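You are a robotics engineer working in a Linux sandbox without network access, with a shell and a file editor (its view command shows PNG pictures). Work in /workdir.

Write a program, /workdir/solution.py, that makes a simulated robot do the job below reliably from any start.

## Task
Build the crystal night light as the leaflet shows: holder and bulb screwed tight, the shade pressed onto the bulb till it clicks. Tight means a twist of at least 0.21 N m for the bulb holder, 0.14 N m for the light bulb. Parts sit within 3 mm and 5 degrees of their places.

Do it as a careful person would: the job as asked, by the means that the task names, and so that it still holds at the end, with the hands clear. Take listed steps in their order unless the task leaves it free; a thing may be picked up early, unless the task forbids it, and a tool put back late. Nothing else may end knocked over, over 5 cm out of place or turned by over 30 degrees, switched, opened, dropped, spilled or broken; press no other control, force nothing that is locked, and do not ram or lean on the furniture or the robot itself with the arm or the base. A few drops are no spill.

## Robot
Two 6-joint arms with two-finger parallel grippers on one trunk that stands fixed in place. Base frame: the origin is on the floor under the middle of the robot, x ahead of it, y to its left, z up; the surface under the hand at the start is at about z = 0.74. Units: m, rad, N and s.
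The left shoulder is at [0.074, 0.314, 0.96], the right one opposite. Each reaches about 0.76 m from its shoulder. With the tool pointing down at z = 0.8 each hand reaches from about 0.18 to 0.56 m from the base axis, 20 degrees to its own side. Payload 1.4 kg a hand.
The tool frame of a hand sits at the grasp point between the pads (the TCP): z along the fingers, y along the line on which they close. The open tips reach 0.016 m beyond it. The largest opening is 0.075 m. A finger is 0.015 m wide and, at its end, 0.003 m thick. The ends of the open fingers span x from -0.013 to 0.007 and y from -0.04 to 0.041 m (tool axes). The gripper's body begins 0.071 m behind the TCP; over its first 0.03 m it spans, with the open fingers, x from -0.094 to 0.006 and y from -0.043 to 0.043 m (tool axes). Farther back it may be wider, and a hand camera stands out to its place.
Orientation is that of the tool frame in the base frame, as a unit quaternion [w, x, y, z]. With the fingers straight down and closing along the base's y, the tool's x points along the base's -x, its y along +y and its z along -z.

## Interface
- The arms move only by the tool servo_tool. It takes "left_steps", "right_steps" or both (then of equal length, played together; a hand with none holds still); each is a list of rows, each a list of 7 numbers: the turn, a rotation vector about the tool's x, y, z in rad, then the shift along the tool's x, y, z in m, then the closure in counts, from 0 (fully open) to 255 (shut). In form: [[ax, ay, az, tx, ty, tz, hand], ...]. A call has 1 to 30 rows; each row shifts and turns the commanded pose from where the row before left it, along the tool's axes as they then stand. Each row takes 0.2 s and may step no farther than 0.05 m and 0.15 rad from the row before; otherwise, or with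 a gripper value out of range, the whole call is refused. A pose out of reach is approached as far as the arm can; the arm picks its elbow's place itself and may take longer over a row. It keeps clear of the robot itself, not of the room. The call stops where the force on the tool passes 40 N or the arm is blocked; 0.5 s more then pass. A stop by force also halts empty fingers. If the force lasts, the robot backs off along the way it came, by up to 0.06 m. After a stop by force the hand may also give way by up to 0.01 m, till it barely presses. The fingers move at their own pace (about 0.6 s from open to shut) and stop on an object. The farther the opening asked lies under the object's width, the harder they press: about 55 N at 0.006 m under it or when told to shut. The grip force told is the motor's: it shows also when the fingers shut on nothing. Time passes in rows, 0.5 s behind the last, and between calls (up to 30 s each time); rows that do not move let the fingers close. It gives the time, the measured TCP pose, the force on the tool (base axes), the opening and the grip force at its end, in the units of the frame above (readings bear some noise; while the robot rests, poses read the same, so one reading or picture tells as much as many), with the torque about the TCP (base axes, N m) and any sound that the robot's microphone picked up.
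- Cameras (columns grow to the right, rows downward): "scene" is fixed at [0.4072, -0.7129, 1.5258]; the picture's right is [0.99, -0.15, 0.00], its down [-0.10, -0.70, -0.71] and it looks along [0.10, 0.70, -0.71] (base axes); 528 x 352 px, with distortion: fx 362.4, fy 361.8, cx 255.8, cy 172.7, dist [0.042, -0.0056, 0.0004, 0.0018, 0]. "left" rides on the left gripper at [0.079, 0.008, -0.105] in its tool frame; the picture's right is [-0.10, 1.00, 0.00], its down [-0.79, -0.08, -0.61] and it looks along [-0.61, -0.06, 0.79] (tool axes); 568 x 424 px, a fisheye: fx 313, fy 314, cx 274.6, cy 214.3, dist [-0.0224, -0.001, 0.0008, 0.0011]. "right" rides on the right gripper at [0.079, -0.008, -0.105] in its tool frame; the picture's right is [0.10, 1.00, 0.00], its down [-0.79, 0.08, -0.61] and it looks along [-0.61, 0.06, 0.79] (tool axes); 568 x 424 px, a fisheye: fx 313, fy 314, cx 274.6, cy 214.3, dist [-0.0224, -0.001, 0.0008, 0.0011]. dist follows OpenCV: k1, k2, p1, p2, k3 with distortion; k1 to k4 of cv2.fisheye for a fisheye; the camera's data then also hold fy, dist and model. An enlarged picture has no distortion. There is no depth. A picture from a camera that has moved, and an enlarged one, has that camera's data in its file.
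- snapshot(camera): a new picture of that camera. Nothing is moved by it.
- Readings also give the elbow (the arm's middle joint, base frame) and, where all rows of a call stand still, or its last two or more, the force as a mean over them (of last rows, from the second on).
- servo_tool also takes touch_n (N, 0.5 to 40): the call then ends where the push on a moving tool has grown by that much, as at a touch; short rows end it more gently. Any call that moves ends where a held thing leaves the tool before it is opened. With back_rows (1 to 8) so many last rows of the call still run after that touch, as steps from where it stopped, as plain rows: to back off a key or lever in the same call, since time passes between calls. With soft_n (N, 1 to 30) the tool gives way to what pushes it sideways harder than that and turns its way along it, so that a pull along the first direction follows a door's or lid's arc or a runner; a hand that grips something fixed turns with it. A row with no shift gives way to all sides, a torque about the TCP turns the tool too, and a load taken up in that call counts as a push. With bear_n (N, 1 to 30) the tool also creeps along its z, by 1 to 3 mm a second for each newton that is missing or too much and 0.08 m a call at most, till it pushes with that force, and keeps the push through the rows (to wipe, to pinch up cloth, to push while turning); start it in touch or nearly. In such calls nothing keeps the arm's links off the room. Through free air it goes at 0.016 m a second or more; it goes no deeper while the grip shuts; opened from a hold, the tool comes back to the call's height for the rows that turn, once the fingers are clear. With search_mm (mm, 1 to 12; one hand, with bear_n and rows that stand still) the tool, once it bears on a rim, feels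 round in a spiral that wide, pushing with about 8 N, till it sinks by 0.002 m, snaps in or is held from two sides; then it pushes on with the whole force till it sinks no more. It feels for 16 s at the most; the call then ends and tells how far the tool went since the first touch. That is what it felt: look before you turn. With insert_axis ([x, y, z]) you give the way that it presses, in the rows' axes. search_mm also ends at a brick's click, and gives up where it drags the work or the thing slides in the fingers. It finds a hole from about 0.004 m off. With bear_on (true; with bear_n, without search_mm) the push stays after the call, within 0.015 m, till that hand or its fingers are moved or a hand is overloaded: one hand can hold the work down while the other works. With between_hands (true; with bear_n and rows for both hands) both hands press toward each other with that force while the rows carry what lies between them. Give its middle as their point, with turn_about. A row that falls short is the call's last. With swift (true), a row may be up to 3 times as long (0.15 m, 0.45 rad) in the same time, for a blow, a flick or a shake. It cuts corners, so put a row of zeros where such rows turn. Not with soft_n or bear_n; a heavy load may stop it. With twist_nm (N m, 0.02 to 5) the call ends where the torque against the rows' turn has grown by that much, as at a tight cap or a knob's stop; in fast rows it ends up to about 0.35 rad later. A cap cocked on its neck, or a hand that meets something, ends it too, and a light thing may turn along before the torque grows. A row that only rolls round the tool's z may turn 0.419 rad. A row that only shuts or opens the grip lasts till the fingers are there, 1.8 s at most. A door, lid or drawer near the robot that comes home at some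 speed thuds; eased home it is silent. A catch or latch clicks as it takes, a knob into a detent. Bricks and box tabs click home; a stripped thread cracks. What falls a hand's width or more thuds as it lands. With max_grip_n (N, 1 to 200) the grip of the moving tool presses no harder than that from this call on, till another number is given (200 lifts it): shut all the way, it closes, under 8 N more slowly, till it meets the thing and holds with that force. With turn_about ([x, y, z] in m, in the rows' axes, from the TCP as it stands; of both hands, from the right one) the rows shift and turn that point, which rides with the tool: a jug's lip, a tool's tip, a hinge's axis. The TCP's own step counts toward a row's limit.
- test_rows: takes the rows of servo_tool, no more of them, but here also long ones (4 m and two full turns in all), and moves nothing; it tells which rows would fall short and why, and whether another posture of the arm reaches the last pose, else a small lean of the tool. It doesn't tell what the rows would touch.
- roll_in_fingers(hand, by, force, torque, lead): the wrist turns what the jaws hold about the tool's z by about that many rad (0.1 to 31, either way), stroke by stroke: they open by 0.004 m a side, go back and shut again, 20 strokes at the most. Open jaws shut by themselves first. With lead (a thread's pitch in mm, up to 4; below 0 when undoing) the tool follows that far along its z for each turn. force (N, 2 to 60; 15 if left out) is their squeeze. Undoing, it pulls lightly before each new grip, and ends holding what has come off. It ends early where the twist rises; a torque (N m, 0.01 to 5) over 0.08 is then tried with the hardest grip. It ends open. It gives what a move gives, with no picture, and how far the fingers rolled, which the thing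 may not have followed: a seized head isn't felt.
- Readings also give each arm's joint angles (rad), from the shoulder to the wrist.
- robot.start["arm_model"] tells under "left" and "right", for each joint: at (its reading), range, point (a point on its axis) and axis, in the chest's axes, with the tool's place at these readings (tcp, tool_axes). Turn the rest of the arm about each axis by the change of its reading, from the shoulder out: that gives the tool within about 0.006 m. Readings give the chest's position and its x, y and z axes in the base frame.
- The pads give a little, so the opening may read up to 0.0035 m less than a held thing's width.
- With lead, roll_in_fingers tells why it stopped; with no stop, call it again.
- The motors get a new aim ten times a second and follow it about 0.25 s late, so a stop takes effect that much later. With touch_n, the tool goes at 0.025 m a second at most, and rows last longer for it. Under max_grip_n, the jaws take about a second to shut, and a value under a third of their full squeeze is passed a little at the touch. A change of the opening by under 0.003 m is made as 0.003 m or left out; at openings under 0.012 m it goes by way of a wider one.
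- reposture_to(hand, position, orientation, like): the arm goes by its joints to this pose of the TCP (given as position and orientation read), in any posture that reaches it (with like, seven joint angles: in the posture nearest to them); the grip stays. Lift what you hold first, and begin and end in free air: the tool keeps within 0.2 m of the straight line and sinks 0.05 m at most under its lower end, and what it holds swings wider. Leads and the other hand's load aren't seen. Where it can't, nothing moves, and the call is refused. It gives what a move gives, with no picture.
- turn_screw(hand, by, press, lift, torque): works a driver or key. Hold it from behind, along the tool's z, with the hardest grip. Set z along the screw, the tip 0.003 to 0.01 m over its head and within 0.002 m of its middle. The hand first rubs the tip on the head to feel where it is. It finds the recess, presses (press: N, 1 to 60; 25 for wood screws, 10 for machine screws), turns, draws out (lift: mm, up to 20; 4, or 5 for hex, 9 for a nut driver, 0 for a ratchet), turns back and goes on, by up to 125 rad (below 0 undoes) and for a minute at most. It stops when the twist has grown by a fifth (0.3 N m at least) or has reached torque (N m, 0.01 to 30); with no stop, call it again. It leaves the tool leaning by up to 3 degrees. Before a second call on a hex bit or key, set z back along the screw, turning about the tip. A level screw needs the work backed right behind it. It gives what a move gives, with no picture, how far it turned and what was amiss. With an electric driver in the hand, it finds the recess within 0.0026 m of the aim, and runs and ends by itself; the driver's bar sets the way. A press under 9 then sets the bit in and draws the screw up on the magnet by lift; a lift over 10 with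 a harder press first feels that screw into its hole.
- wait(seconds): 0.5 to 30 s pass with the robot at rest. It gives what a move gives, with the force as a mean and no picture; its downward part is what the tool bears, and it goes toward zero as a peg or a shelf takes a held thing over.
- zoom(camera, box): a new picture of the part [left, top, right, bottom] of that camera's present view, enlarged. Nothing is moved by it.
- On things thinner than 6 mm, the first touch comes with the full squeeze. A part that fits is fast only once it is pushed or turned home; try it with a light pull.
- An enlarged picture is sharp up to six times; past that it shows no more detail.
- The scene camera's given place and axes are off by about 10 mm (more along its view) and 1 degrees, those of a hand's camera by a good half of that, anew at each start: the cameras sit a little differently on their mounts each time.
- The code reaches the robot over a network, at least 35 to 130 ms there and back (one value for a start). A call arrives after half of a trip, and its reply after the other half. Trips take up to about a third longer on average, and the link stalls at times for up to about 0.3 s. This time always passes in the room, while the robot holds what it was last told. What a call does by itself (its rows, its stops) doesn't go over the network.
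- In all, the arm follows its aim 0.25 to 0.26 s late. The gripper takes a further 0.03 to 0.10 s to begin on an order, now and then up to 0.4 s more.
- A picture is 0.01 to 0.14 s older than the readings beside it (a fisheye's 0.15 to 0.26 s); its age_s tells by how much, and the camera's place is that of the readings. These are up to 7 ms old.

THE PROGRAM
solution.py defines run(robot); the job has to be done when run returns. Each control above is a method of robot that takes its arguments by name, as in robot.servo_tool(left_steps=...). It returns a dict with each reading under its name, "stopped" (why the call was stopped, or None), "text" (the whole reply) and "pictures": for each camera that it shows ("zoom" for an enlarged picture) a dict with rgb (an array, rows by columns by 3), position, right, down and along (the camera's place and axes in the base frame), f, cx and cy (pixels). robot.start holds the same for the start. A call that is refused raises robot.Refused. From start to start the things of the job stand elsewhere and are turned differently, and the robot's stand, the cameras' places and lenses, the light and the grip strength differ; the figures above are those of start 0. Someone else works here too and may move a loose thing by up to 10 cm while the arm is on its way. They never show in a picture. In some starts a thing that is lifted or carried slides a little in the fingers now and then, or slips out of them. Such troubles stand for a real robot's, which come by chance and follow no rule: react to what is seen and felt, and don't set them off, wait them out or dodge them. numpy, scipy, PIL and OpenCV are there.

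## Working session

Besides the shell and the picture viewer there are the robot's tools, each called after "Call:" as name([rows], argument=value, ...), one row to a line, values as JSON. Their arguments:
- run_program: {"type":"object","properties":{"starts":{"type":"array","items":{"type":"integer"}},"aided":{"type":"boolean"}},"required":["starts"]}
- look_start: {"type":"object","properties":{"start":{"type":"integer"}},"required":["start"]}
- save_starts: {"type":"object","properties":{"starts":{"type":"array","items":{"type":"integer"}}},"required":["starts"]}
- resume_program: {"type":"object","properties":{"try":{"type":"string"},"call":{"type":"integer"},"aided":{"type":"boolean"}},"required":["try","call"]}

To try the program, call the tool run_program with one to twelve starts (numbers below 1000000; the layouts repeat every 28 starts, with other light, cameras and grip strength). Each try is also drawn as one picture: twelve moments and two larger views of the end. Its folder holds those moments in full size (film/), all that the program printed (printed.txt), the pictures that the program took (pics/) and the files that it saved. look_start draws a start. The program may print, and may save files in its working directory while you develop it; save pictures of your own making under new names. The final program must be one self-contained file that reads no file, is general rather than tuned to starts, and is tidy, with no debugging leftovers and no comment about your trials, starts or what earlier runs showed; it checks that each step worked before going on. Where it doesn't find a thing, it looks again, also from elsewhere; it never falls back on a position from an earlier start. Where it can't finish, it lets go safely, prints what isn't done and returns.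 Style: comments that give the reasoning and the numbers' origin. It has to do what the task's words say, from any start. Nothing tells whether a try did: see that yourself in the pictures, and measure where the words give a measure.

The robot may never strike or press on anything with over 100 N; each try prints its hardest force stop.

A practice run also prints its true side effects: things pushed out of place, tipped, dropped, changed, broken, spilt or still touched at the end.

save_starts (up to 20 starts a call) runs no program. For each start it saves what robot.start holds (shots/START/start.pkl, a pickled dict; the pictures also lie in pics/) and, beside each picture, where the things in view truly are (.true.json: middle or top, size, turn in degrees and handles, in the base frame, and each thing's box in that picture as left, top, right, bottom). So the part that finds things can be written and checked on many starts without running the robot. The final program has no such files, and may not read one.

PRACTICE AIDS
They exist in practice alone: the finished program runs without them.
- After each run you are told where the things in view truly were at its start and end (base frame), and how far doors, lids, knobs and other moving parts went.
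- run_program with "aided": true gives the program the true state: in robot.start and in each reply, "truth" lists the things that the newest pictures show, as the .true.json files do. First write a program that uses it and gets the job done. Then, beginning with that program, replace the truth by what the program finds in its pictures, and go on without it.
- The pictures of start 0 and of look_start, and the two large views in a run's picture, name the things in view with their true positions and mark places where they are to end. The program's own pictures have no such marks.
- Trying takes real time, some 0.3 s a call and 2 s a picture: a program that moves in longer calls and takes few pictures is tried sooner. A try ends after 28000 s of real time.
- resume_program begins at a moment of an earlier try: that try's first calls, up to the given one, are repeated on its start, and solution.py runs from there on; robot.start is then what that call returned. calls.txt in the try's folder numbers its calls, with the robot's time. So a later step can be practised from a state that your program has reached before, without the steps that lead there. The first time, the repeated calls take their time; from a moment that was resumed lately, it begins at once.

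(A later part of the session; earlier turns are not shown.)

View /workdir/v/a.png

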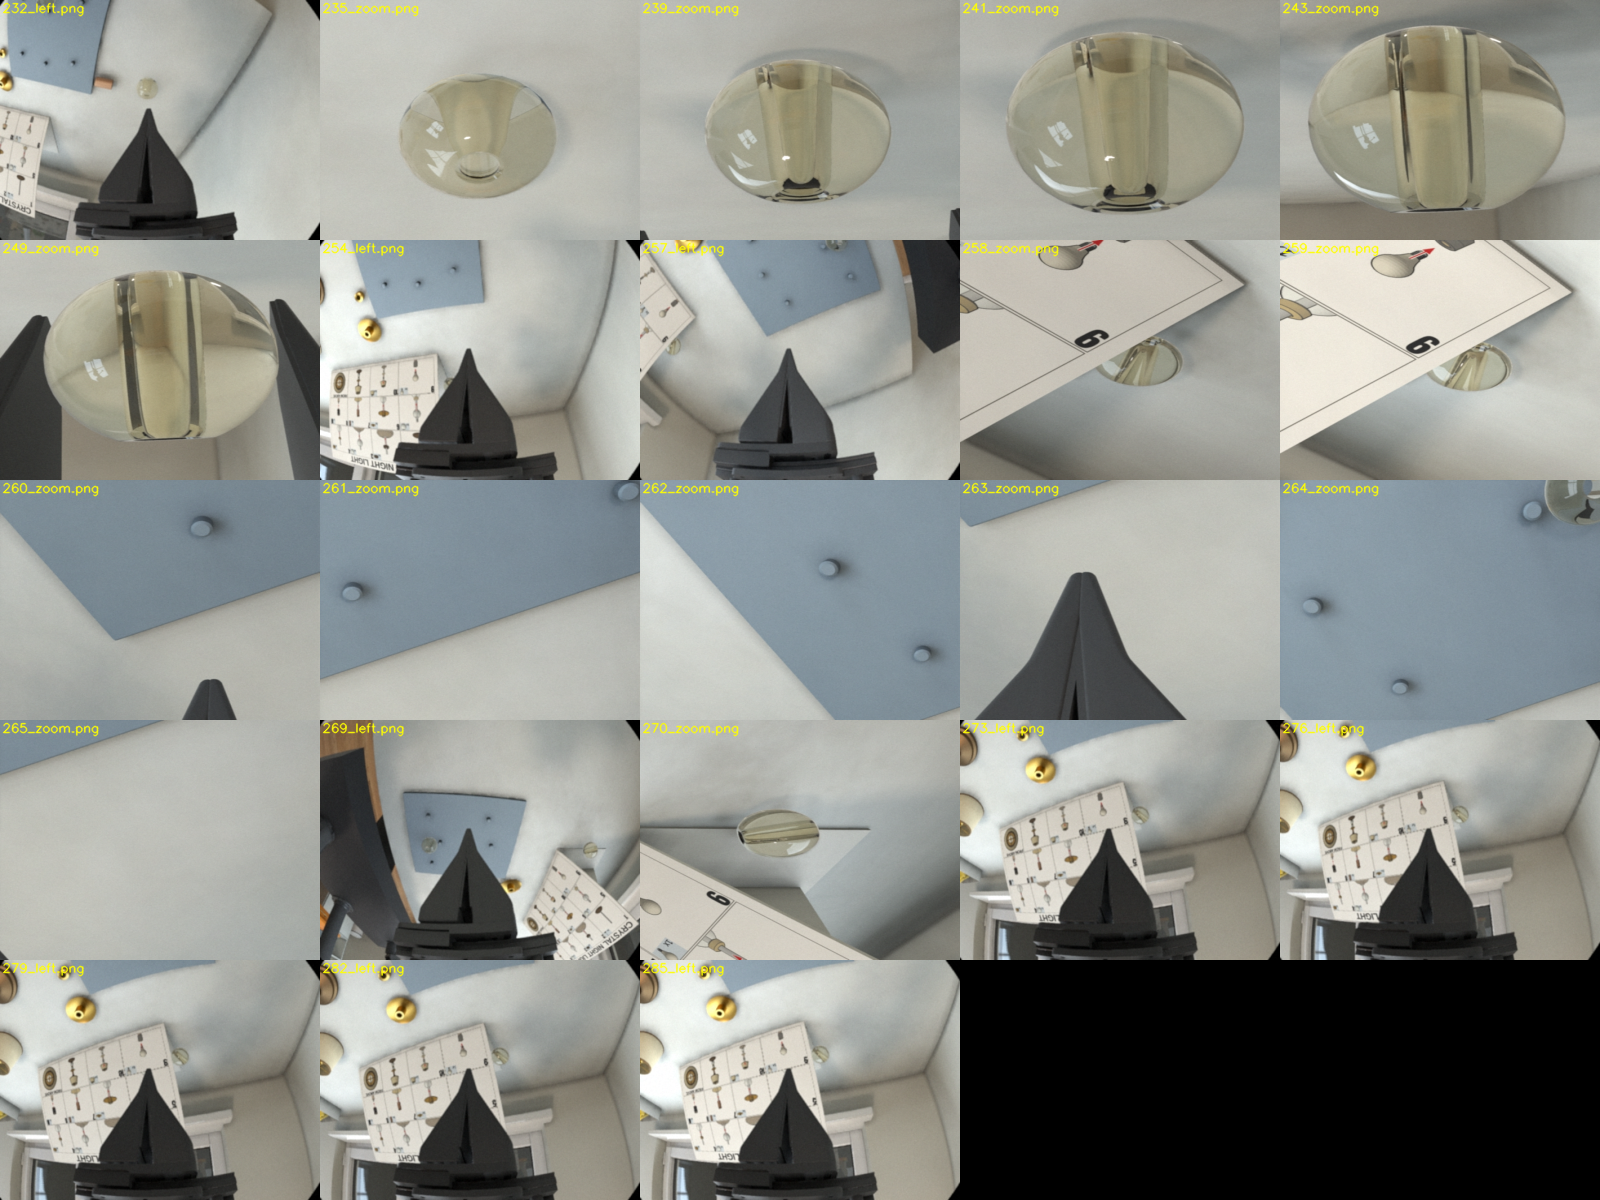

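```bash
cd /workdir; for r in runs/05[0-8]_*; do f=$r/printed.txt; [ -f $f ] && awk -v r=$r '/=== grasp/{g=$0} /TROUBLE/ && /not where/{print r, "|", substr(g,1,110), "|", substr(p,1,60), "|", substr($0,1,70)} {p=$0}' $f; done | cut -c6-250 | head -70
```

```text
(no output)
```

```bash
cd /workdir && cat src/g_eyes.py | sed -n 1,158p
```

```text
# ----------------------------------------------------------------------------------------------
# Close looks: at the fingertips, at a thing whose place is about known, at what the hand holds
# ----------------------------------------------------------------------------------------------
class Eyes:
    def __init__(self, robot):
        self.robot, self.room = robot, Room()
        self.left, self.right = Arm(robot, "left", self.room), Arm(robot, "right", self.room)
        self.left.other, self.right.other = self.right, self.left
        self.lamp = [FOOT]  # what has been put together so far
        # Where the left camera saw the rod's tip when a part last went on.  So far over the table
        # the calibrated arm reads heights between 1 mm too low and 7 mm too high.
        self.rod_tip = (TABLE + ROD_TOP + 0.003) * UP

    def say(self, *words):
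        pass

    def show(self, view, fits, *words, quiet=False):
        pass

    def truth(self, *shapes):
        pass

    def shift_lamp(self, point):
        """Notes that the lamp's axis runs through that point."""
        for shape in self.lamp:
            thing = self.room.things[shape]
            thing.centre = np.r_[point[:2], thing.centre[2]]

    def find_fingertips(self, arm):
        """Tells the calibration in which directions the camera sees the ends of its own fingers."""
        found = []
        for sign in (-1, 1):
            corner = Fingertip.CORNER + [0, sign * arm.opening / 2, 0]
            p, rot = arm.pose()
            view = arm.zoom(p + rot @ (corner - [0.005, 0, 0.008]), 0.032)
            (p, rot), view.tool = view.tool, None
            fit = self.match(view, Fingertip(rot, sign), p + rot @ corner, [UP], 0.022, 1e-4)
            self.show(view, [fit], "tip", rot.T @ (fit.centre - p - rot @ corner) * 1000)
            if fit.score < 0.8:
                return
            found.append((corner, unit(fit.centre - view.eye) @ view.axes))
        arm.cal.tips += found

    def placed(self):
        """The things whose places are known, those in a hand included."""
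        things = {shape: thing for shape, thing in self.room.things.items() if thing.score > 0}
        for arm in (self.left, self.right):
            if arm.held:
                (p, rot), shape = arm.pose(), arm.held.thing.shape
                things[shape] = Thing(shape, p + rot @ arm.held.centre, rot @ arm.held.axis)
        return things

    def close_up(self, arm, shape, centre, doubt):
        """An enlarged picture of a part, which knows the things that may hide some of it."""
        view = arm.zoom(centre, 1.1 * shape.size + doubt)
        own = {ROD: [FOOT], SHAFT: [FOOT], CANDLE: [FOOT, SLEEVE, HOLDER, BULB]}.get(shape, [shape])
        sight = np.linspace(view.eye, centre, 30)
        view.screens = [t for s, t in self.placed().items() if s not in own and t.distance(sight).min() < shape.size]
        return view

    def match(self, view, shape, centre, axes, doubt, lean=0.15):
        """The best fit of a part that lies within doubt (m) of centre with one of those axes."""
        d = centre - view.eye
        steps = int(doubt / norm(d) / 0.05 + 0.5)
        poses = [(centre + d * 0.05 * k, a) for k in sorted(range(-steps, steps + 1), key=abs) for a in axes]
        # A coarse start may slip onto a neighbouring line, so the believed pose is tried as it is, too.
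        starts = [(f, 0.0012) for f in search(view, shape, poses, doubt)] + [(Fit(shape, centre, axes[0]), 0.0005)]
        return max((refine(view, f, max(doubt / 2, 0.002), lean, first) for f, first in starts), key=lambda f: f.support)

    def measure(self, arm, thing, doubt=0.008, least=0.5, may_hide=False):
        """Looks closely at a thing that stands about where it is believed to, and takes the new pose.

        With may_hide, it has just been measured, and keeps that pose if its neighbours now hide most of it.
        """
        shape = thing.shape
        view = self.close_up(arm, shape, thing.centre, doubt)
        tilt_known = shape in self.lamp or shape in BALLS  # a ball's axis doesn't show from the side
        fit = self.match(view, shape, thing.centre, [thing.axis], doubt, 0.03 if tilt_known else 0.15)
        if fit.score < 0.65 and not tilt_known:  # it may lie otherwise than it seemed
            axes = [swing(UP, thing.axis) @ a for a in tilted(range(6, 31, 6), 6)]
            fit = max(fit, self.match(view, shape, thing.centre, axes, max(doubt, 0.01)), key=lambda f: f.support)
        elif fit.score < 0.6 and shape in self.lamp and doubt > 0.01:
            # With the arm folded up the calibration may be 3 cm off.  The part then shows from another
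            # angle, too, so a wide search only comes near it, and is repeated from there.
            wide = thing
            for around in (0.035, 0.02, 0.01):
                view = self.close_up(arm, shape, wide.centre, around)
                wide = self.match(view, shape, wide.centre, [UP], around, 0.03)
            fit = wide if wide.score > 0.62 else fit
        self.show(view, [fit], "measure", (fit.centre - thing.centre) * 1000, angle(fit.axis, thing.axis) / DEG)
        if may_hide and view.screens and fit.shown < 0.4:
            return
        if fit.score < least or fit.shown < 0.35:
            raise Lost(FOOT if shape in self.lamp else shape)
        thing.centre = fit.centre
        if shape in self.lamp:
            self.shift_lamp(fit.centre)
        elif not tilt_known:
            thing.axis = fit.axis

    def find_rod(self, arm, tip, doubt):
        """The place of the rod's tip."""
        view = self.close_up(arm, ROD, tip - 0.014 * UP, doubt)
        fit = self.match(view, ROD, tip, [UP], doubt, 0.02)
        height = self.rod_tip[2]
        for _ in range(2):
            # The shaft fits at any height, so the rod's end alone has to tell that.  Each millimetre
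            # from the height that it last had costs a hundredth of the score.
            starts = [np.r_[fit.centre[:2], height + dz] for dz in np.linspace(-0.0075, 0.0075, 11)]
            fit = max((refine(view, Fit(ROD_END, start, UP), 0.003, 0.02, 0.0006) for start in starts),
                      key=lambda f: f.score - 10 * abs(f.centre[2] - height))
            # A highlight may pass for its edge and make it seem farther off, but the thread's pitch tells better.
            ratio, clearness = thread_scale(view, fit.centre)
            if clearness < 0.25:  # the thread shows with 0.3 to 0.8, and other shading with up to 0.2
                ratio = 1.0
            there, sight = view.eye + ratio * (fit.centre - view.eye), unit(flat(fit.centre - view.eye))
            starts = [fit.centre] + [there + aside * cross(UP, sight) for aside in (-0.0005, 0, 0.0005)]
            fit = max((refine(view, Fit(ROD, start, UP), 0.001, 0.02, 0.0004) for start in starts),
                      key=lambda f: f.score - 40 * clearness * abs((f.centre - there) @ sight))
            self.say("  thread", (fit.centre - there) @ sight * 1000, clearness)
            if abs(ratio - 1) < 0.03:
                break
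        self.show(view, [fit], "rod", (fit.centre - tip) * 1000, fit.axis[:2] / DEG)
        if fit.score < 0.55:
            raise Lost(FOOT)
        self.shift_lamp(fit.centre)
        return fit.centre

    def check_hold(self, arm, doubt=0.005):
        """Measures how the part sits in the fingers; gives how far it has shifted there."""
        hold, (p, rot) = arm.held, arm.pose()
        shape = hold.thing.shape
        view = arm.zoom(p + rot @ hold.centre, 1.1 * shape.reach + doubt)
        p, rot = view.tool

        def look(swings, wide):
            """It can slide between the pads and swing about the line through them, by those degrees."""
            place = GRIPS[shape].place
            axes = [rot @ pivoted(hold, a * DEG).axis for a in swings]
            pinched = p + rot @ (hold.centre + place * hold.axis)
            return [self.match(view, shape, pinched - place * a, [a], wide, 0.04) for a in axes]

        # Mostly it sits as before, so another pose has to have a fifth more support.
        fit = look([0], doubt)[0]
        for least, swings, wide in ((0.9, (-8, -4, 4, 8), doubt), (0.62, range(-40, 41, 5), 0.012)):
            if fit.score < least:
                other = max(look(swings, wide), key=lambda f: f.support)
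                fit = other if other.support > fit.support + 0.2 * abs(fit.support) else fit
        centre, axis = rot.T @ (fit.centre - p), rot.T @ fit.axis
        self.show(view, [fit], "hold", (centre - hold.centre) * 1000, angle(axis, hold.axis) / DEG, centre * 1000, lean_of(axis) / DEG, axis[1] / DEG)
        if fit.score < 0.4:
            raise Trouble("the %s is not seen in the fingers" % shape.name)
        shift, hold.centre = norm(centre - hold.centre), centre
        if shape not in BALLS or angle(axis, hold.axis) > 6 * DEG:  # a ball's axis shows only roughly
            hold.axis = axis
        return shift
```

```bash
cd /workdir && ls runs/058_start400 | head; ls runs | sed 's/_.*//' | uniq -c | tail -8; sed -n 1,82p src/x2.py
```

```text
     12 052
     12 053
     12 054
      4 055
     12 056
     12 057
     12 058
     12 059
# ---- development harness ----
import pickle,time,traceback,io
np.set_printoptions(precision=1,suppress=True,linewidth=200)
F=open('log.txt','w');DATA=open('data.pkl','wb');MOVES=[];COUNT=[0,0]
SH={s.name:s for s in LOOKS}
def fmt(w): return '%.4g'%w if isinstance(w,(float,np.floating)) else str(w)
class Counted:
    def __init__(s,r): s.r=r;s.start=r.start;s.Refused=r.Refused;s.last=r.start;s.seen={};s.drop=None
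    def __getattr__(s,k):
        f=getattr(s.r,k)
        def g(**a):
            COUNT[0]+=1
            if k=='servo_tool' and s.drop is not None:
                key=[x for x in a if x.endswith('_steps')][0];side=key[:-6];rows=a[key]
                if s.drop<len(rows):
                    n,s.drop=s.drop,None;w=closure_for(s.last[side+'_gripper_width']+.007)
                    r=f(**{key:rows[:n]+[x[:6]+[w] for x in (rows[n:]+[[0.0]*7]*2)[:2]]});print('  FORCED DROP at',r[side+'_position'],file=F,flush=True)
                    r=f(**{key:[[0.0]*6+[255]]});r=s.r.reposture_to(hand=side,position=list(r[side+'_position']),orientation=list(r[side+'_orientation']),like=list(r[side+'_joint angles']))
                    r['stopped']='the held thing left the tool';s.last=r;return r
                s.drop-=len(rows)
            r=f(**a)
            if 'time' in r: s.last=r
            if r.get('truth'): s.seen=r['truth']
            return r
        return g
class P(pickle.Pickler):
    def persistent_id(s,o): return o.name if isinstance(o,Shape) else 'robot' if isinstance(o,Counted) else 'big' if isinstance(o,np.ndarray) and o.size>50000 else None
class Dev(Job):
    first=0
    def say(s,*w): print('%.0f'%s.robot.last['time'],*map(fmt,w),file=F,flush=True)
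    def truth(s,*shapes):
        T=[t for t in s.robot.seen if SH.get(t['name']) in shapes]
        if T: s.say('   TRUTH',*['%s %s t%d y%d;'%(t['name'][-6:],np.round(np.array(t['centre'])*1000).astype(int),t['tilt'],t['yaw']) for t in T])
    def show(s,v,fits,*w,quiet=False):
        n=COUNT[1];COUNT[1]+=1;quiet or s.say('#%d'%n,*[f.shape.name[-6:]+' %.2f/%.2f'%(f.score,f.shown) for f in fits[:3]],*w)
        im=np.clip(v.rgb,0,255).astype(np.uint8).copy()
        pickle.dump((n,w[0] if w else '',cv2.imencode('.jpg',im,[1,97])[1],dict(f=v.f,c=v.c,k=v.k,eye=v.eye,axes=v.axes,q=v.q,tool=v.tool,opening=v.opening,screens=[(t.shape.name,t.centre,t.axis) for t in v.screens]),[(f.shape.name,f.centre,f.axis,f.score) for f in fits]),DATA);DATA.flush()
        for f,col in zip(fits,[(255,0,0),(0,255,0),(0,255,255),(255,0,255)]*9):
            for p in v.lines(f.shape,f.centre,f.axis,7/v.scale(f.centre))[3]:
                if np.abs(p).max()<5000: cv2.circle(im,tuple(int(x) for x in np.round(p*16)),14,col,-1,cv2.LINE_AA,4)
        cv2.putText(im,'%d %s %s'%(n,w[0] if w else '',' '.join('%.2f'%f.score for f in fits[:3])),(5,24),0,.8,(255,255,0),2,cv2.LINE_AA)
        cv2.imwrite('d%03d.jpg'%n,im[...,::-1],[1,80])
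    def peek(s,arm,tag,c=None,r=.06): s.show(arm.snapshot() if c is None else arm.zoom(c,r),[],tag)
    def checkpoint(s,n):
        s.say('##### STEP',n,'call',COUNT[0],'cpu %.0f'%time.process_time())
        try:
            with open('state%s.pkl'%n,'wb') as f: P(f).dump({k:v for k,v in s.__dict__.items()})
        except Exception as e: s.say('PICKLE',e)
    def attempt(s,step,*a):
        s.skip=getattr(s,'skip',0)-1
        return None if s.skip>=0 else super().attempt(step,*a)
    def restore(s,path,skip=0):
        robot=s.robot
        class U(pickle.Unpickler):
            def persistent_load(u,k): return robot if k=='robot' else SH.get(k)
            def find_class(u,m,k): return globals()[k] if k in globals() and 'numpy' not in m else super().find_class(m,k)
        s.__dict__.update(U(open('/workdir/runs/'+path+'.pkl','rb')).load());s.skip=skip;r=robot.start
        for a in (s.left,s.right):
            k=a.side+'_';q=a.q;a.read(robot.reposture_to(hand=a.side,position=list(r[k+'position']),orientation=list(r[k+'orientation']),like=list(r[k+'joint angles'])));a.command=np.delete(r[k+'joint angles'],2);s.say('resync',(a.q-q)*1000)
_send=Arm.send
def send(s,commands,rest=1,**o):
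    q0,c0=s.q,s.command
    try: ok=False;ok=_send(s,commands,rest,**o)
    finally:
        MOVES.append(dict(side=s.side,t=s.reply['time'],q0=q0,c0=c0,q=s.q,c=s.command,n=len(commands),rest=rest,ok=ok,held=s.held is not None,F=s.reply[s.side+'_contact_force'],T=s.reply[s.side+'_torque']))
        if not ok and 'twist' not in str(s.reply['stopped']): print('  STOP',s.reply['stopped'] or [k+':'+str(v)[:200] for k,v in s.reply.items() if 'reach' in k],file=F,flush=True)
        if s.reply.get('heard'): print('  HEARD',s.reply['heard'],file=F,flush=True)
    return ok
Arm.send=send
import sys as _sys,types as _types
def _register():
    _m=_types.ModuleType('devsol');_sys.modules['devsol']=_m
    for _k,_v in list(globals().items()):
        if isinstance(_v,type) and _v.__module__==__name__: _v.__module__='devsol';setattr(_m,_k,_v)
def run(robot):
    _register()
    if 'left' not in robot.start.get('pictures',{}): robot.start['pictures']={k:robot.snapshot(camera=k)['pictures'][k] for k in ('left','right')}
    j=Dev(Counted(robot))
    try: experiment(j)
    except Exception: print(traceback.format_exc()[-1800:],file=F,flush=True);print('CRASH')
    j.say('END',[s.name[-6:] for s in j.lamp],'cpu %.0f'%time.process_time())
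    pickle.dump(MOVES,open('moves.pkl','wb'))ls: cannot access 'runs/058_start400': No such file or directory
```

```bash
cd /workdir && for r in runs/05[2-8]_*; do f=$r/log.txt; [ -f $f ] && awk -v r=$r '/=== grasp/{g=$0} /hold /{h=$1} /gripped/{t=$1} /left the tool|FORCED/{print r, "|", substr(g,1,100), "| grip at", t, "|", substr(p,1,40)} {p=$0}' $f; done | cut -c6-220 | head -70; echo; cat runs/05[2-8]_*/log.txt | grep -c gripped
```

```text
052_start196 | 315 === grasp small crystal ball left shift 0.2069 (-15, np.int64(0)) 43.02 | grip at 327 | 327 gripped 0.0353 12.4
052_start199 | 327 === grasp small crystal ball left  0.2154 (35, np.int64(0)) 35 | grip at 342 | 342 gripped 0.0362 12.7
052_start201 | 686 === grasp light bulb right  3.22 (85, np.int64(1)) 17.69 | grip at 698 | 698 gripped 0.0399 11.6
052_start208 | 528 === grasp bulb holder right  0.9068 (80, np.int64(0)) 9.978 | grip at 546 | 777 ##### STEP 8 call 567 cpu 88
052_start208 | 528 === grasp bulb holder right  0.9068 (80, np.int64(0)) 9.978 | grip at 546 |   STOP stopped in row 5 (right hand): th
053_start214 | 314 === grasp drip dish left  1.185 (35, np.int64(2)) 35 | grip at 328 | 328 gripped 0.021 15.2
053_start214 | 347 === grasp drip dish left  2.209 (35, np.int64(2)) 37.74 | grip at 367 | 367 gripped 0.021 14.4
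055_start25 | 324 === grasp small crystal ball left  0.2031 (35, np.int64(0)) 35 | grip at 339 | 340 way 0.1829 0 0.002
055_start25 | 1025 === grasp small lampshade right  1.391 (45, np.int64(2)) 39.44 | grip at 1042 | 1042 gripped 0.0137 29.3
055_start50 | 295 === grasp small crystal ball left  0.4602 (40, np.int64(0)) 40 | grip at 307 | 309 way 0.1113 0 0.002
055_start53 | 370 === grasp drip dish left  0.739 (40, np.int64(2)) 30.42 | grip at 389 | 389 gripped 0.0209 15.7
055_start53 | 413 === grasp drip dish left  0.6163 (40, np.int64(2)) 40 | grip at 428 | 428 gripped 0.0212 14.7
056_start54 | 1029 === grasp small lampshade right  1.364 (40, np.int64(2)) 40 | grip at 1039 | 1039 gripped 0.0139 27.1
056_start55 | 169 === grasp large crystal ball left  0.1308 (40, np.int64(0)) 40 | grip at 188 | 214   pivot 17 [ -3.    4.1 -14.1] 0.045
057_start109 | 289 === grasp brass bead left  1.41 (40, np.int64(4)) 40 | grip at 309 | 309 gripped 0.0232 15
057_start402 | 171 === grasp large crystal ball left  0.2082 (35, np.int64(0)) 35 | grip at 183 | 183 gripped 0.0446 12.8
057_start402 | 462 === grasp bulb holder right  1.418 (85, np.int64(0)) 4.843 | grip at 475 | 476 set_on 85.23 69.54 -0.4649
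057_start54 | 849 === grasp light bulb right  2.709 (40, np.int64(1)) 33.25 | grip at 866 | 866 gripped 0.0409 11.4
058_start402 | 111 === grasp bronze collar left  1.535 (40, np.int64(5)) 40 | grip at 130 | 132 way 0.1966 0 0.002
058_start419 | 120 === grasp bronze collar left  1.742 (40, np.int64(5)) 40 | grip at 134 | 136 way 0.4096 0 0.002

715
```

```bash
cd /workdir && cat > sheet2.py <<'E'
# sheet of a tidy run's own pictures: sheet2.py RUN t0 t1 [size] [cols] [every]
import sys,glob,cv2,numpy as np,os
run,t0,t1=sys.argv[1],float(sys.argv[2]),float(sys.argv[3]);S=int(sys.argv[4]) if len(sys.argv)>4 else 160;cols=int(sys.argv[5]) if len(sys.argv)>5 else 10;ev=int(sys.argv[6]) if len(sys.argv)>6 else 1
C=[(int(l.split()[0]),float(l.split()[1])) for l in open('runs/%s/calls.txt'%run) if l[0].isdigit() and l.split()[3] in('zoom','snapshot')]
fs=[f for f in sorted(glob.glob('runs/%s/pics/*.png'%run),key=lambda f:int(os.path.basename(f).split('_')[0])) if int(os.path.basename(f).split('_')[0])>0]
print(len(C),len(fs))
ims=[]
for f,(n,t) in zip(fs,C):
    if t0<=t<=t1:
        im=cv2.resize(cv2.imread(f),(S,S),interpolation=cv2.INTER_AREA);cv2.putText(im,'%s c%d %.0fs'%(os.path.basename(f).split('_')[0],n,t),(2,12),0,.42,(0,255,255),1,cv2.LINE_AA);ims.append(im)
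ims=ims[::ev];print(len(ims))
while len(ims)%cols: ims.append(0*ims[0])
cv2.imwrite('v/a.png',np.vstack([np.hstack(ims[i:i+cols]) for i in range(0,len(ims),cols)]))
E
python3 sheet2.py 059_start421 380 800 160 10; ls runs/059_start421/film
```

```text
322 322
107
00_0s.png
01_45s.png
02_86s.png
03_142s.png
04_224s.png
05_346s.png
06_501s.png
07_696s.png
08_858s.png
09_1057s.png
10_1238s.png
11_1463s.png
```

View /workdir/v/a.png

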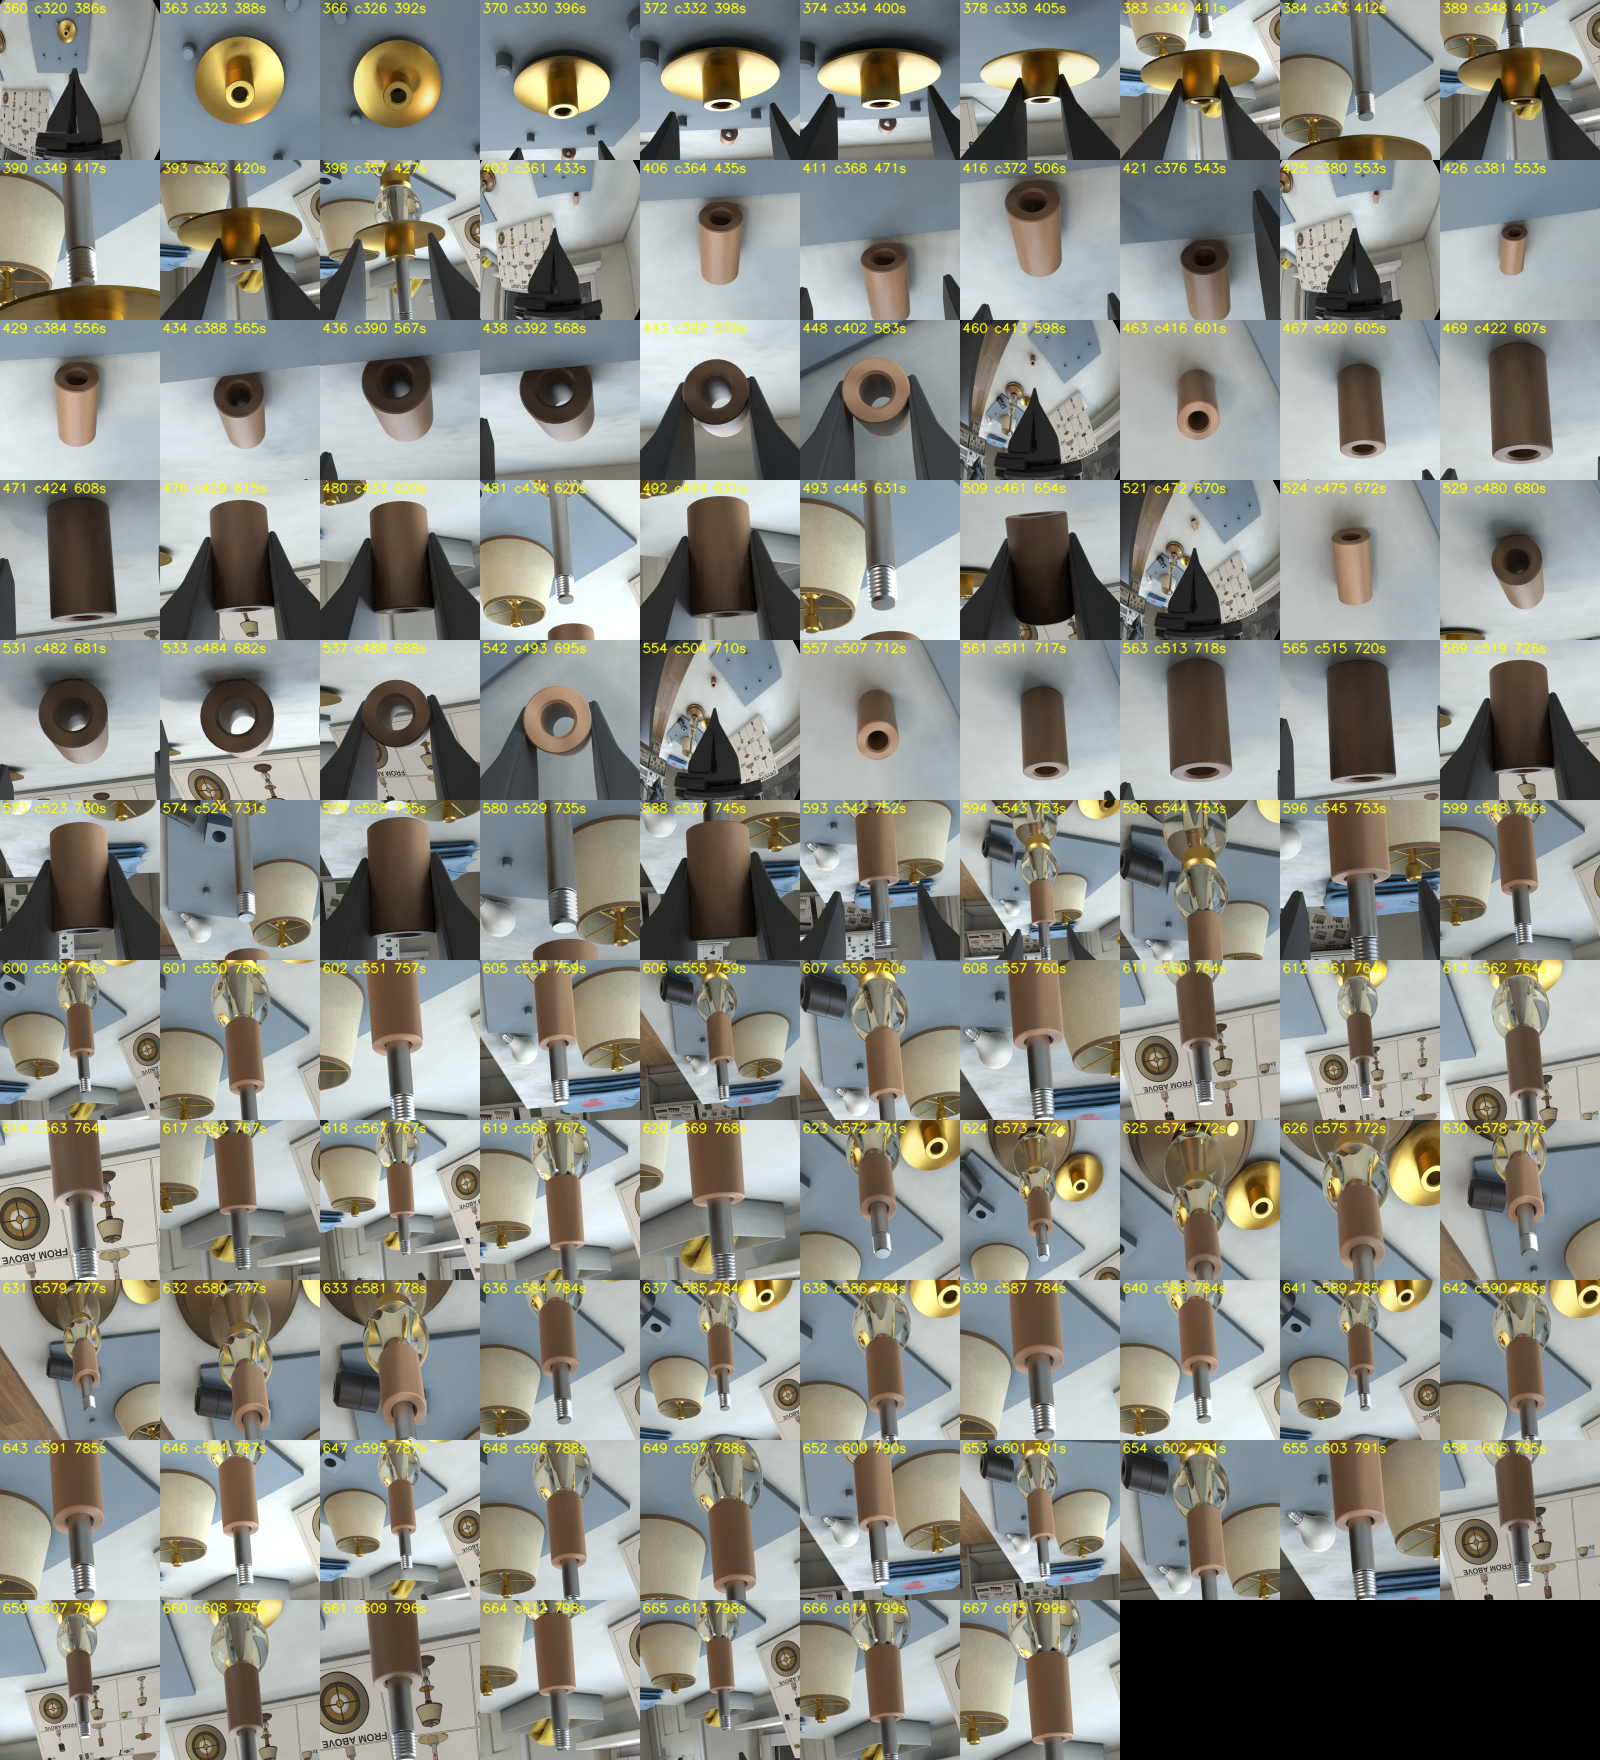

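```bash
cd /workdir && python3 - <<'E'
import cv2,numpy as np
d='runs/059_start421/'
ims=[]
for f in ['pics/460_left.png','pics/521_left.png','pics/554_left.png']:
    im=cv2.imread(d+f)[80:330,100:400];ims.append(cv2.resize(im,(530,440),interpolation=cv2.INTER_CUBIC))
r2=[]
for f in ['film/06_501s.png','film/07_696s.png','film/08_858s.png']:
    im=cv2.imread(d+f);print(im.shape);r2.append(cv2.resize(im,(530,353),interpolation=cv2.INTER_CUBIC))
cv2.imwrite('v/a.png',np.vstack([np.hstack(ims),np.hstack(r2)]))
E
awk '$1>=428 && $1<=475' runs/059_start421/calls.txt | tr '\n' ';'
```

```text
(400, 640, 3)
(400, 640, 3)
(400, 640, 3)
428 615.2 s servo_tool;429 615.3 s zoom;430 615.9 s test_rows;431 617.6 s servo_tool;432 619.6 s servo_tool;433 619.6 s zoom;434 620.2 s zoom;435 621.7 s servo_tool;436 622.8 s servo_tool;437 624.0 s servo_tool;438 625.1 s servo_tool;439 626.3 s servo_tool;440 627.5 s servo_tool;441 628.6 s servo_tool;442 629.8 s servo_tool;443 630.9 s servo_tool;444 631.0 s zoom;445 631.3 s zoom;446 632.8 s servo_tool;447 633.9 s servo_tool;448 635.1 s servo_tool;449 636.4 s servo_tool;450 637.6 s servo_tool;451 638.7 s servo_tool;452 639.9 s servo_tool;453 641.0 s servo_tool;454 643.6 s servo_tool;455 644.9 s servo_tool;456 646.8 s servo_tool;457 649.1 s servo_tool;458 650.2 s test_rows;459 651.9 s servo_tool;460 654.1 s servo_tool;461 654.1 s zoom;462 656.0 s servo_tool;463 657.1 s servo_tool;464 658.3 s servo_tool;465 659.6 s servo_tool;466 661.0 s servo_tool;467 661.9 s servo_tool;468 663.5 s servo_tool;469 663.8 s test_rows;470 666.5 s servo_tool;471 669.7 s servo_tool;472 669.7 s snapshot;473 670.0 s test_rows;474 672.0 s servo_tool;475 672.1 s zoom;
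```

View /workdir/v/a.png

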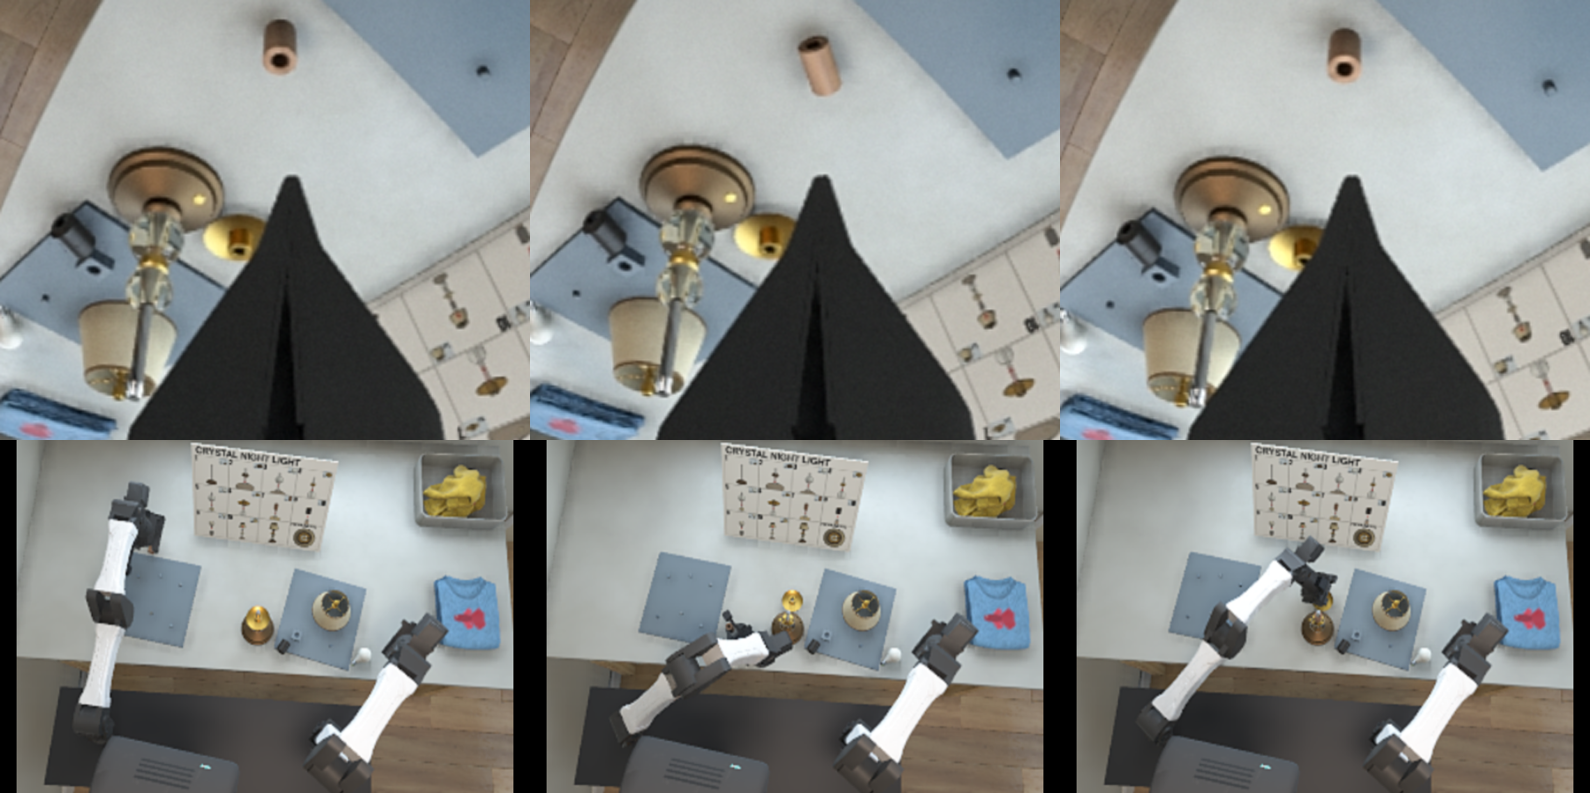

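```bash
cd /workdir && cat src/j_screw.py; grep -n "HEIGHTS\b.*=\|^ROD_TOP\|^STACK\|^SHAFT\|^ROD\b\|^CANDLE\|^ROD_END" -A1 src/b_shapes.py src/e_room.py | cut -c1-170
```

```text
# ----------------------------------------------------------------------------------------------
# Screwing in the holder and the bulb
# ----------------------------------------------------------------------------------------------
class Thread:
    """A part that screws on: what it goes onto, how far over its final place it stands when only
    set on (m), its pitch (m), the gap as the camera reads it (m) at which it may be about to come
    home, and the grip (N) and the twist (N m) that tighten it."""

    def __init__(self, onto, travel, pitch, near, force, twist):
        self.onto, self.travel, self.pitch, self.near, self.force, self.twist = onto, travel, pitch, near, force, twist


# The twists are the task's 0.21 and 0.14 N m with a margin for the joints' friction, which may
# make up 0.15 N m of the reading.  The pads pass on about 0.4 times the grip times the width.
THREADS = {HOLDER: Thread(SLEEVE, 0.006, 0.0015, 0.0002, 60, 0.42), BULB: Thread(HOLDER, 0.008, 0.003, 0.0026, 30, 0.32)}
DISH_RIM = -0.0046  # its height over the dish's middle


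class Screwer(Builder):
    def __init__(self, robot):
        super().__init__(robot)
        self.steadying = False

    def steady(self):
        """The left hand takes hold of the dish's rim, since the whole lamp spins at 0.13 N m."""
        arm, dish, seat, options = self.left, self.room.things[DISH], np.array([-0.003, 0, 0.008]), []
        for lean, aside in product((80, 84), range(-55, -14, 5)):
            hold = hold_at(dish, lean * DEG, DISH_RIM, seat)
            yaw = arm.heading(dish.centre) + aside * DEG
            p, rot = upright(hold, dish.centre, yaw)
            back = -unit(flat(rot[:, 2]))
            q = arm.cal.joints(p + np.outer([0, 0.03, 0.055], back), rot)
            if joint_room(q).min() > 0.05:
                # The flatter it lies and the farther round to the left, the more room the right hand has to turn.
                gap = arm.clearance(q, WIDEST, self.lamp).min()
                cost = (100 * over_by(0.025, gap) + 3 * over_by(0.25, joint_room(q).min())
                        + 3 * over_by(0.5, q[:, 4].min()) + (aside + 55) / 60 + (84 - lean) / 5)
                options.append((cost, hold, yaw, back))
        if not options:
            raise Trouble("the left hand can't reach the dish")
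        _, hold, yaw, back = min(options, key=lambda option: option[0])
        arm.closure = closure_for(WIDEST)
        arm.travel(arm.reach(*upright(hold, dish.centre + 0.055 * back, yaw)), rest=2)
        self.steadying = True
        for away, doubt in ((0.03, 0.014), (0.012, 0.004)):
            self.measure(arm, dish, doubt, 0.4)
            arm.line(*upright(hold, dish.centre + away * back, yaw), 0.012)
            arm.settle(*upright(hold, dish.centre + away * back, yaw), seat, 0.0015, 0.003, 0.04, 4)
        arm.line(*upright(hold, dish.centre, yaw), 0.008)
        arm.settle(*upright(hold, dish.centre, yaw), seat, 0.0012, 0.002, 0.04, 4)
        self.say("steady", (arm.pose()[0] - upright(hold, dish.centre, yaw)[0]) * 1000, (yaw - arm.heading(dish.centre)) / DEG)
        arm.grip(0, 25)
        self.say("steadied", arm.opening)
        self.truth(DISH, FOOT)
        if abs(arm.opening - 2 * DISH.radius + 0.001) > 0.004:
            raise Trouble("the dish is not squarely between the fingers")

    def release_lamp(self):
        if self.steadying:
            arm, self.steadying = self.left, False
            arm.relax()
            arm.grip(WIDEST)
            arm.back_off(-0.05 * unit(flat(arm.pose()[1][:, 2])), 0.015)

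    def sweep(self, hold, centre):
        """The headings between which the right hand can turn a part there, from the left to the right."""
        arm, shape = self.right, hold.thing.shape
        yaws = arm.heading(centre) + np.arange(-65, 66, 5) * DEG
        p, rot = (np.array(a) for a in zip(*[upright(hold, centre, yaw) for yaw in yaws]))
        q = arm.cal.joints(p, rot)
        # With its fifth joint nearly straight the wrist has to whip round, and the hand strays.
        ok = (joint_room(q) > 0.07) & (np.abs(q[:, 4] - np.pi / 2) < 1.1)
        ok[ok] = arm.clearance(q[ok], GRIPS[shape].width + 0.018, self.lamp + [shape], load=False) > 0.003
        runs = np.split(np.arange(len(yaws)), np.flatnonzero(~ok))
        run = max((r[ok[r]] for r in runs), key=len)
        return (yaws[run[-1]], yaws[run[0]]) if len(run) else (0, 0)

    def first_turn(self, hold):
        """The cost of setting a part on its thread in that hold, and the headings for its first turn."""
        shape = hold.thing.shape
        place = np.r_[self.room.things[FOOT].centre[:2], TABLE + HEIGHTS[shape] + THREADS[shape].travel]
        (first, last), (high, low) = (self.sweep(hold, place + h * UP) for h in (0, 0.024))
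        first = min(first, high, self.right.heading(place) + 35 * DEG)
        last = max(last, first - 70 * DEG)
        if first - last < 30 * DEG or first < low or not 15 * DEG < lean_of(hold.axis) < 108 * DEG:
            return np.inf, 0, 0
        return 2 * (70 * DEG - first + last) + 0.7 * abs(lean_of(hold.axis) - 55 * DEG), first, last

    def set_on(self):
        """Sets the part in the right hand onto its thread and gives it a first turn."""
        arm, hold = self.right, self.right.held
        shape = hold.thing.shape
        thread, below = THREADS[shape], self.room.things[THREADS[shape].onto]
        rise = HEIGHTS[shape] + thread.travel - HEIGHTS[thread.onto]
        cost, first, last = self.first_turn(hold)
        self.say("set_on", lean_of(hold.axis) / DEG, first / DEG, last / DEG)
        if not np.isfinite(cost):
            raise Trouble("the %s sits badly in the fingers" % shape.name)

        def over(height, yaw=first):
            return upright(hold, below.centre + (rise + height) * UP, yaw)

        # The thread begins 7 mm below the rim; a part that stands on the rim holds the hand back.
        arm.travel(arm.reach(*over(0.024)), rest=2)
        for height, doubt, level in ((0.012, 0.014, 0.0015), (0.009, 0.003, 0.0008)):
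            self.check_hold(arm, 0.004)
            self.measure(arm, below, doubt, 0.4)
            if doubt > 0.01:
                arm.line(*over(0.021), 0.012)
            arm.poise(*over(0.007), hold.end(), height, level)
        miss = arm.sink(*over(-0.001), hold.end())
        self.say("  on", miss * 1000)
        self.truth(shape, FOOT)
        if norm(miss[:2]) > 0.009 or miss[2] > 0.0055 or self.check_hold(arm, 0.003) > 0.004:
            arm.back_off(0.022 * UP, 0.012)
            raise Trouble("the %s has not gone onto its thread" % shape.name)
        try:
            arm.line(*over(-0.003, last), 0.03, hold.centre, swing_step=0.1)
            self.say("  turned", (arm.pose()[0] - over(0, last)[0]) * 1000)
        finally:
            hold.thing.score = 0
            if arm.held:
                self.let_go(arm)
                arm.back_off(0.03 * UP)
        self.truth(shape, FOOT)
        if not self.seen_on_lamp(arm, shape, thread.travel):
            raise Lost(shape)

    def screw(self, thing):
        """Turns a part that sits on its thread, stroke by stroke, till it is home and tight."""
        arm, shape, grip, thread = self.right, thing.shape, GRIPS[thing.shape], THREADS[thing.shape]
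        below, options = self.room.things[thread.onto], []
        for lean in np.arange(25, 66, 5) * DEG:
            hold = hold_at(thing, lean, grip.place, np.array([0, 0, 0.007]))
            first, last = self.sweep(hold, thing.centre)
            above = arm.cal.joints(*upright(hold, thing.centre + 0.035 * UP, (first + last) / 2))
            if first - last > 35 * DEG and joint_room(above) > 0.05:
                options.append((first - last - 0.5 * lean, first, last, hold))
        if not options:
            raise Trouble("the right hand can't reach the %s" % shape.name)
        _, first, last, hold = max(options, key=lambda option: option[0])
        middle, opening = (first + last) / 2, closure_for(grip.width + 0.018)

        def allowed(end):
            """That end of the stroke, or a nearer one if the robot finds its arms too close together there."""
            for end in np.linspace(end, middle, 8)[:5]:
                if arm.allows([arm.reach(*upright(hold, thing.centre, yaw), 0.0) for yaw in np.linspace(middle, end, 4)]):
                    break
            return end

        def swing_to(yaw, height=0.0, rest=1):
            arm.closure = opening
            arm.line(*upright(hold, thing.centre + height * UP, yaw), 0.04, hold.centre, pause=1, rest=rest)

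        def stroke(start, end, force, pace, twist):
            """Swings back with open fingers, grips and turns; gives how far it came, if the twist stopped it."""
            swing_to(start)
            arm.closure = 255  # shut in the same call, so that the twist counts from the empty hand's
            sink = thread.pitch * (start - end) / (2 * np.pi) + 0.001
            arm.line(*upright(hold, thing.centre - sink * UP, end), 0.04, hold.centre, swing_step=pace,
                     pause=1, rest=0, max_grip_n=force, may_stop=True, twist_nm=twist)
            rot = arm.pose()[1]
            turned = start - np.arctan2(-rot[1, 0], -rot[0, 0])
            self.say("  stroke", twist, turned / DEG, (arm.pose()[0] + rot @ hold.centre - thing.centre) * 1000, arm.opening, arm.reply["right_torque"][2], rotvec(arm.cal.tool(arm.command)[1] @ rot.T)[2], arm.reply["left_torque"][2], arm.reply.get("heard"))
            self.truth(shape, FOOT)
            if arm.opening < grip.width - 0.006:
                raise Lost(FOOT)
            return turned if "torque" in (arm.reply["stopped"] or "") else None

        def gap():
            """Looks at the part and the one below it; gives how far it still has to go down."""
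            swing_to(middle, rest=2)
            self.measure(arm, below, 0.005, 0.3)
            self.measure(arm, thing, 0.005, 0.45)
            self.say("  gap", (thing.centre[2] - below.centre[2] - HEIGHTS[shape] + HEIGHTS[thread.onto]) * 1000)
            return thing.centre[2] - below.centre[2] - HEIGHTS[shape] + HEIGHTS[thread.onto]

        arm.closure = opening
        arm.travel(arm.reach(*upright(hold, thing.centre + 0.03 * UP, middle)), rest=2)
        self.measure(arm, thing, 0.025, 0.45)  # the two arms' calibrations differ by up to 2 cm
        swing_to(middle, 0.03)
        first, last = allowed(first), allowed(last)
        self.say("screw", lean_of(hold.axis) / DEG, (first - middle) / DEG, (last - middle) / DEG)
        try:
            # Quick strokes with a light grip run it down.  They can't stop short, so they end before it is home.
            advance, left, idle = thread.pitch * (first - last) / (2 * np.pi), gap() - thread.near, 0
            while left > 0.5 * advance and idle < 2:
                strokes = min(int(left / advance + 0.5), 5)
                stopped = any(stroke(first, last, grip.force, 0.14, 0.22) is not None for _ in range(strokes))
                before, left = left, gap() - thread.near
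                idle += stopped or before - left < 0.5 * strokes * advance
            if left > 0.002:
                raise Trouble("the %s doesn't go down its thread" % shape.name)
            # Slow, hard strokes tighten it.  Once it is tight, a stroke only winds up the soft wrist,
            # by less than 20 degrees; three such in a row rule out a stop by the joints' friction.
            firm, reach = 0, min(0.45, first - middle, middle - last)
            for _ in range(25):
                turned = stroke(middle + reach, middle - reach, thread.force, 0.04, thread.twist)
                firm = firm + 1 if turned is not None and turned < 20 * DEG else 0
                if firm == 3:
                    return
            raise Trouble("the %s doesn't get tight" % shape.name)
        finally:
            arm.relax()
            arm.grip(grip.width + 0.018)
            arm.back_off(0.03 * UP, 0.015)

    def screw_in(self, shape):
        """Puts the holder or the bulb on and screws it tight."""
        if not self.knows(FOOT):
            self.locate(FOOT)
        if shape not in self.lamp and (self.knows(shape) or not self.seen_on_lamp(self.right, shape, THREADS[shape].travel)):
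            self.left.park()
            self.fetch(self.right, shape, lambda hold: self.first_turn(hold)[0])
            self.left.park()
            self.set_on()
        self.right.park()
        self.steady()
        self.screw(self.room.things[shape])
        self.release_lamp()


src/b_shapes.py:126:ROD, ROD_END = (Shape("rod", [(0, -length), (5, -length, -1), (5, -11.9, 1), (4.9, -11.4), (4.9, -2.5), (3.95, 0, 1),
src/b_shapes.py-127-                              (0, 0)], 0.02) for length in (36, 20))
src/b_shapes.py:128:SHAFT = Shape("rod", [(0, -15), (5, -15, -1), (5, 15, -1), (0, 15)])
src/b_shapes.py-129-# Sleeve, holder and bulb as one, from the holder's middle: so tall a shape tells its distance well.
src/b_shapes.py:130:CANDLE = Shape("candle", [(0, -57), (11, -57, 1), (11, -18.9, 0.5), (15, -14.9, 0.5), (15, 3.7, 0.7), (15, 18.9, 1),
src/b_shapes.py-131-                          (7.9, 18.9), (10.9, 29.8)] + arc(20.9, 52.2, -46.5 * DEG, 90 * DEG, 17))
src/b_shapes.py:132:STACK = [COLLAR, LARGE_BALL, BEAD, SMALL_BALL, DISH, SLEEVE]  # in the leaflet's order
src/b_shapes.py-133-BALLS = (LARGE_BALL, SMALL_BALL)
--
src/b_shapes.py:135:ROD_TOP = 0.196
src/b_shapes.py:136:HEIGHTS = {FOOT: 0.0, COLLAR: 0.030, LARGE_BALL: 0.057, BEAD: 0.084, SMALL_BALL: 0.1065, DISH: 0.134,
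src/b_shapes.py-137-           SLEEVE: 0.1638, HOLDER: 0.202, BULB: 0.240, SHADE: 0.266}
```

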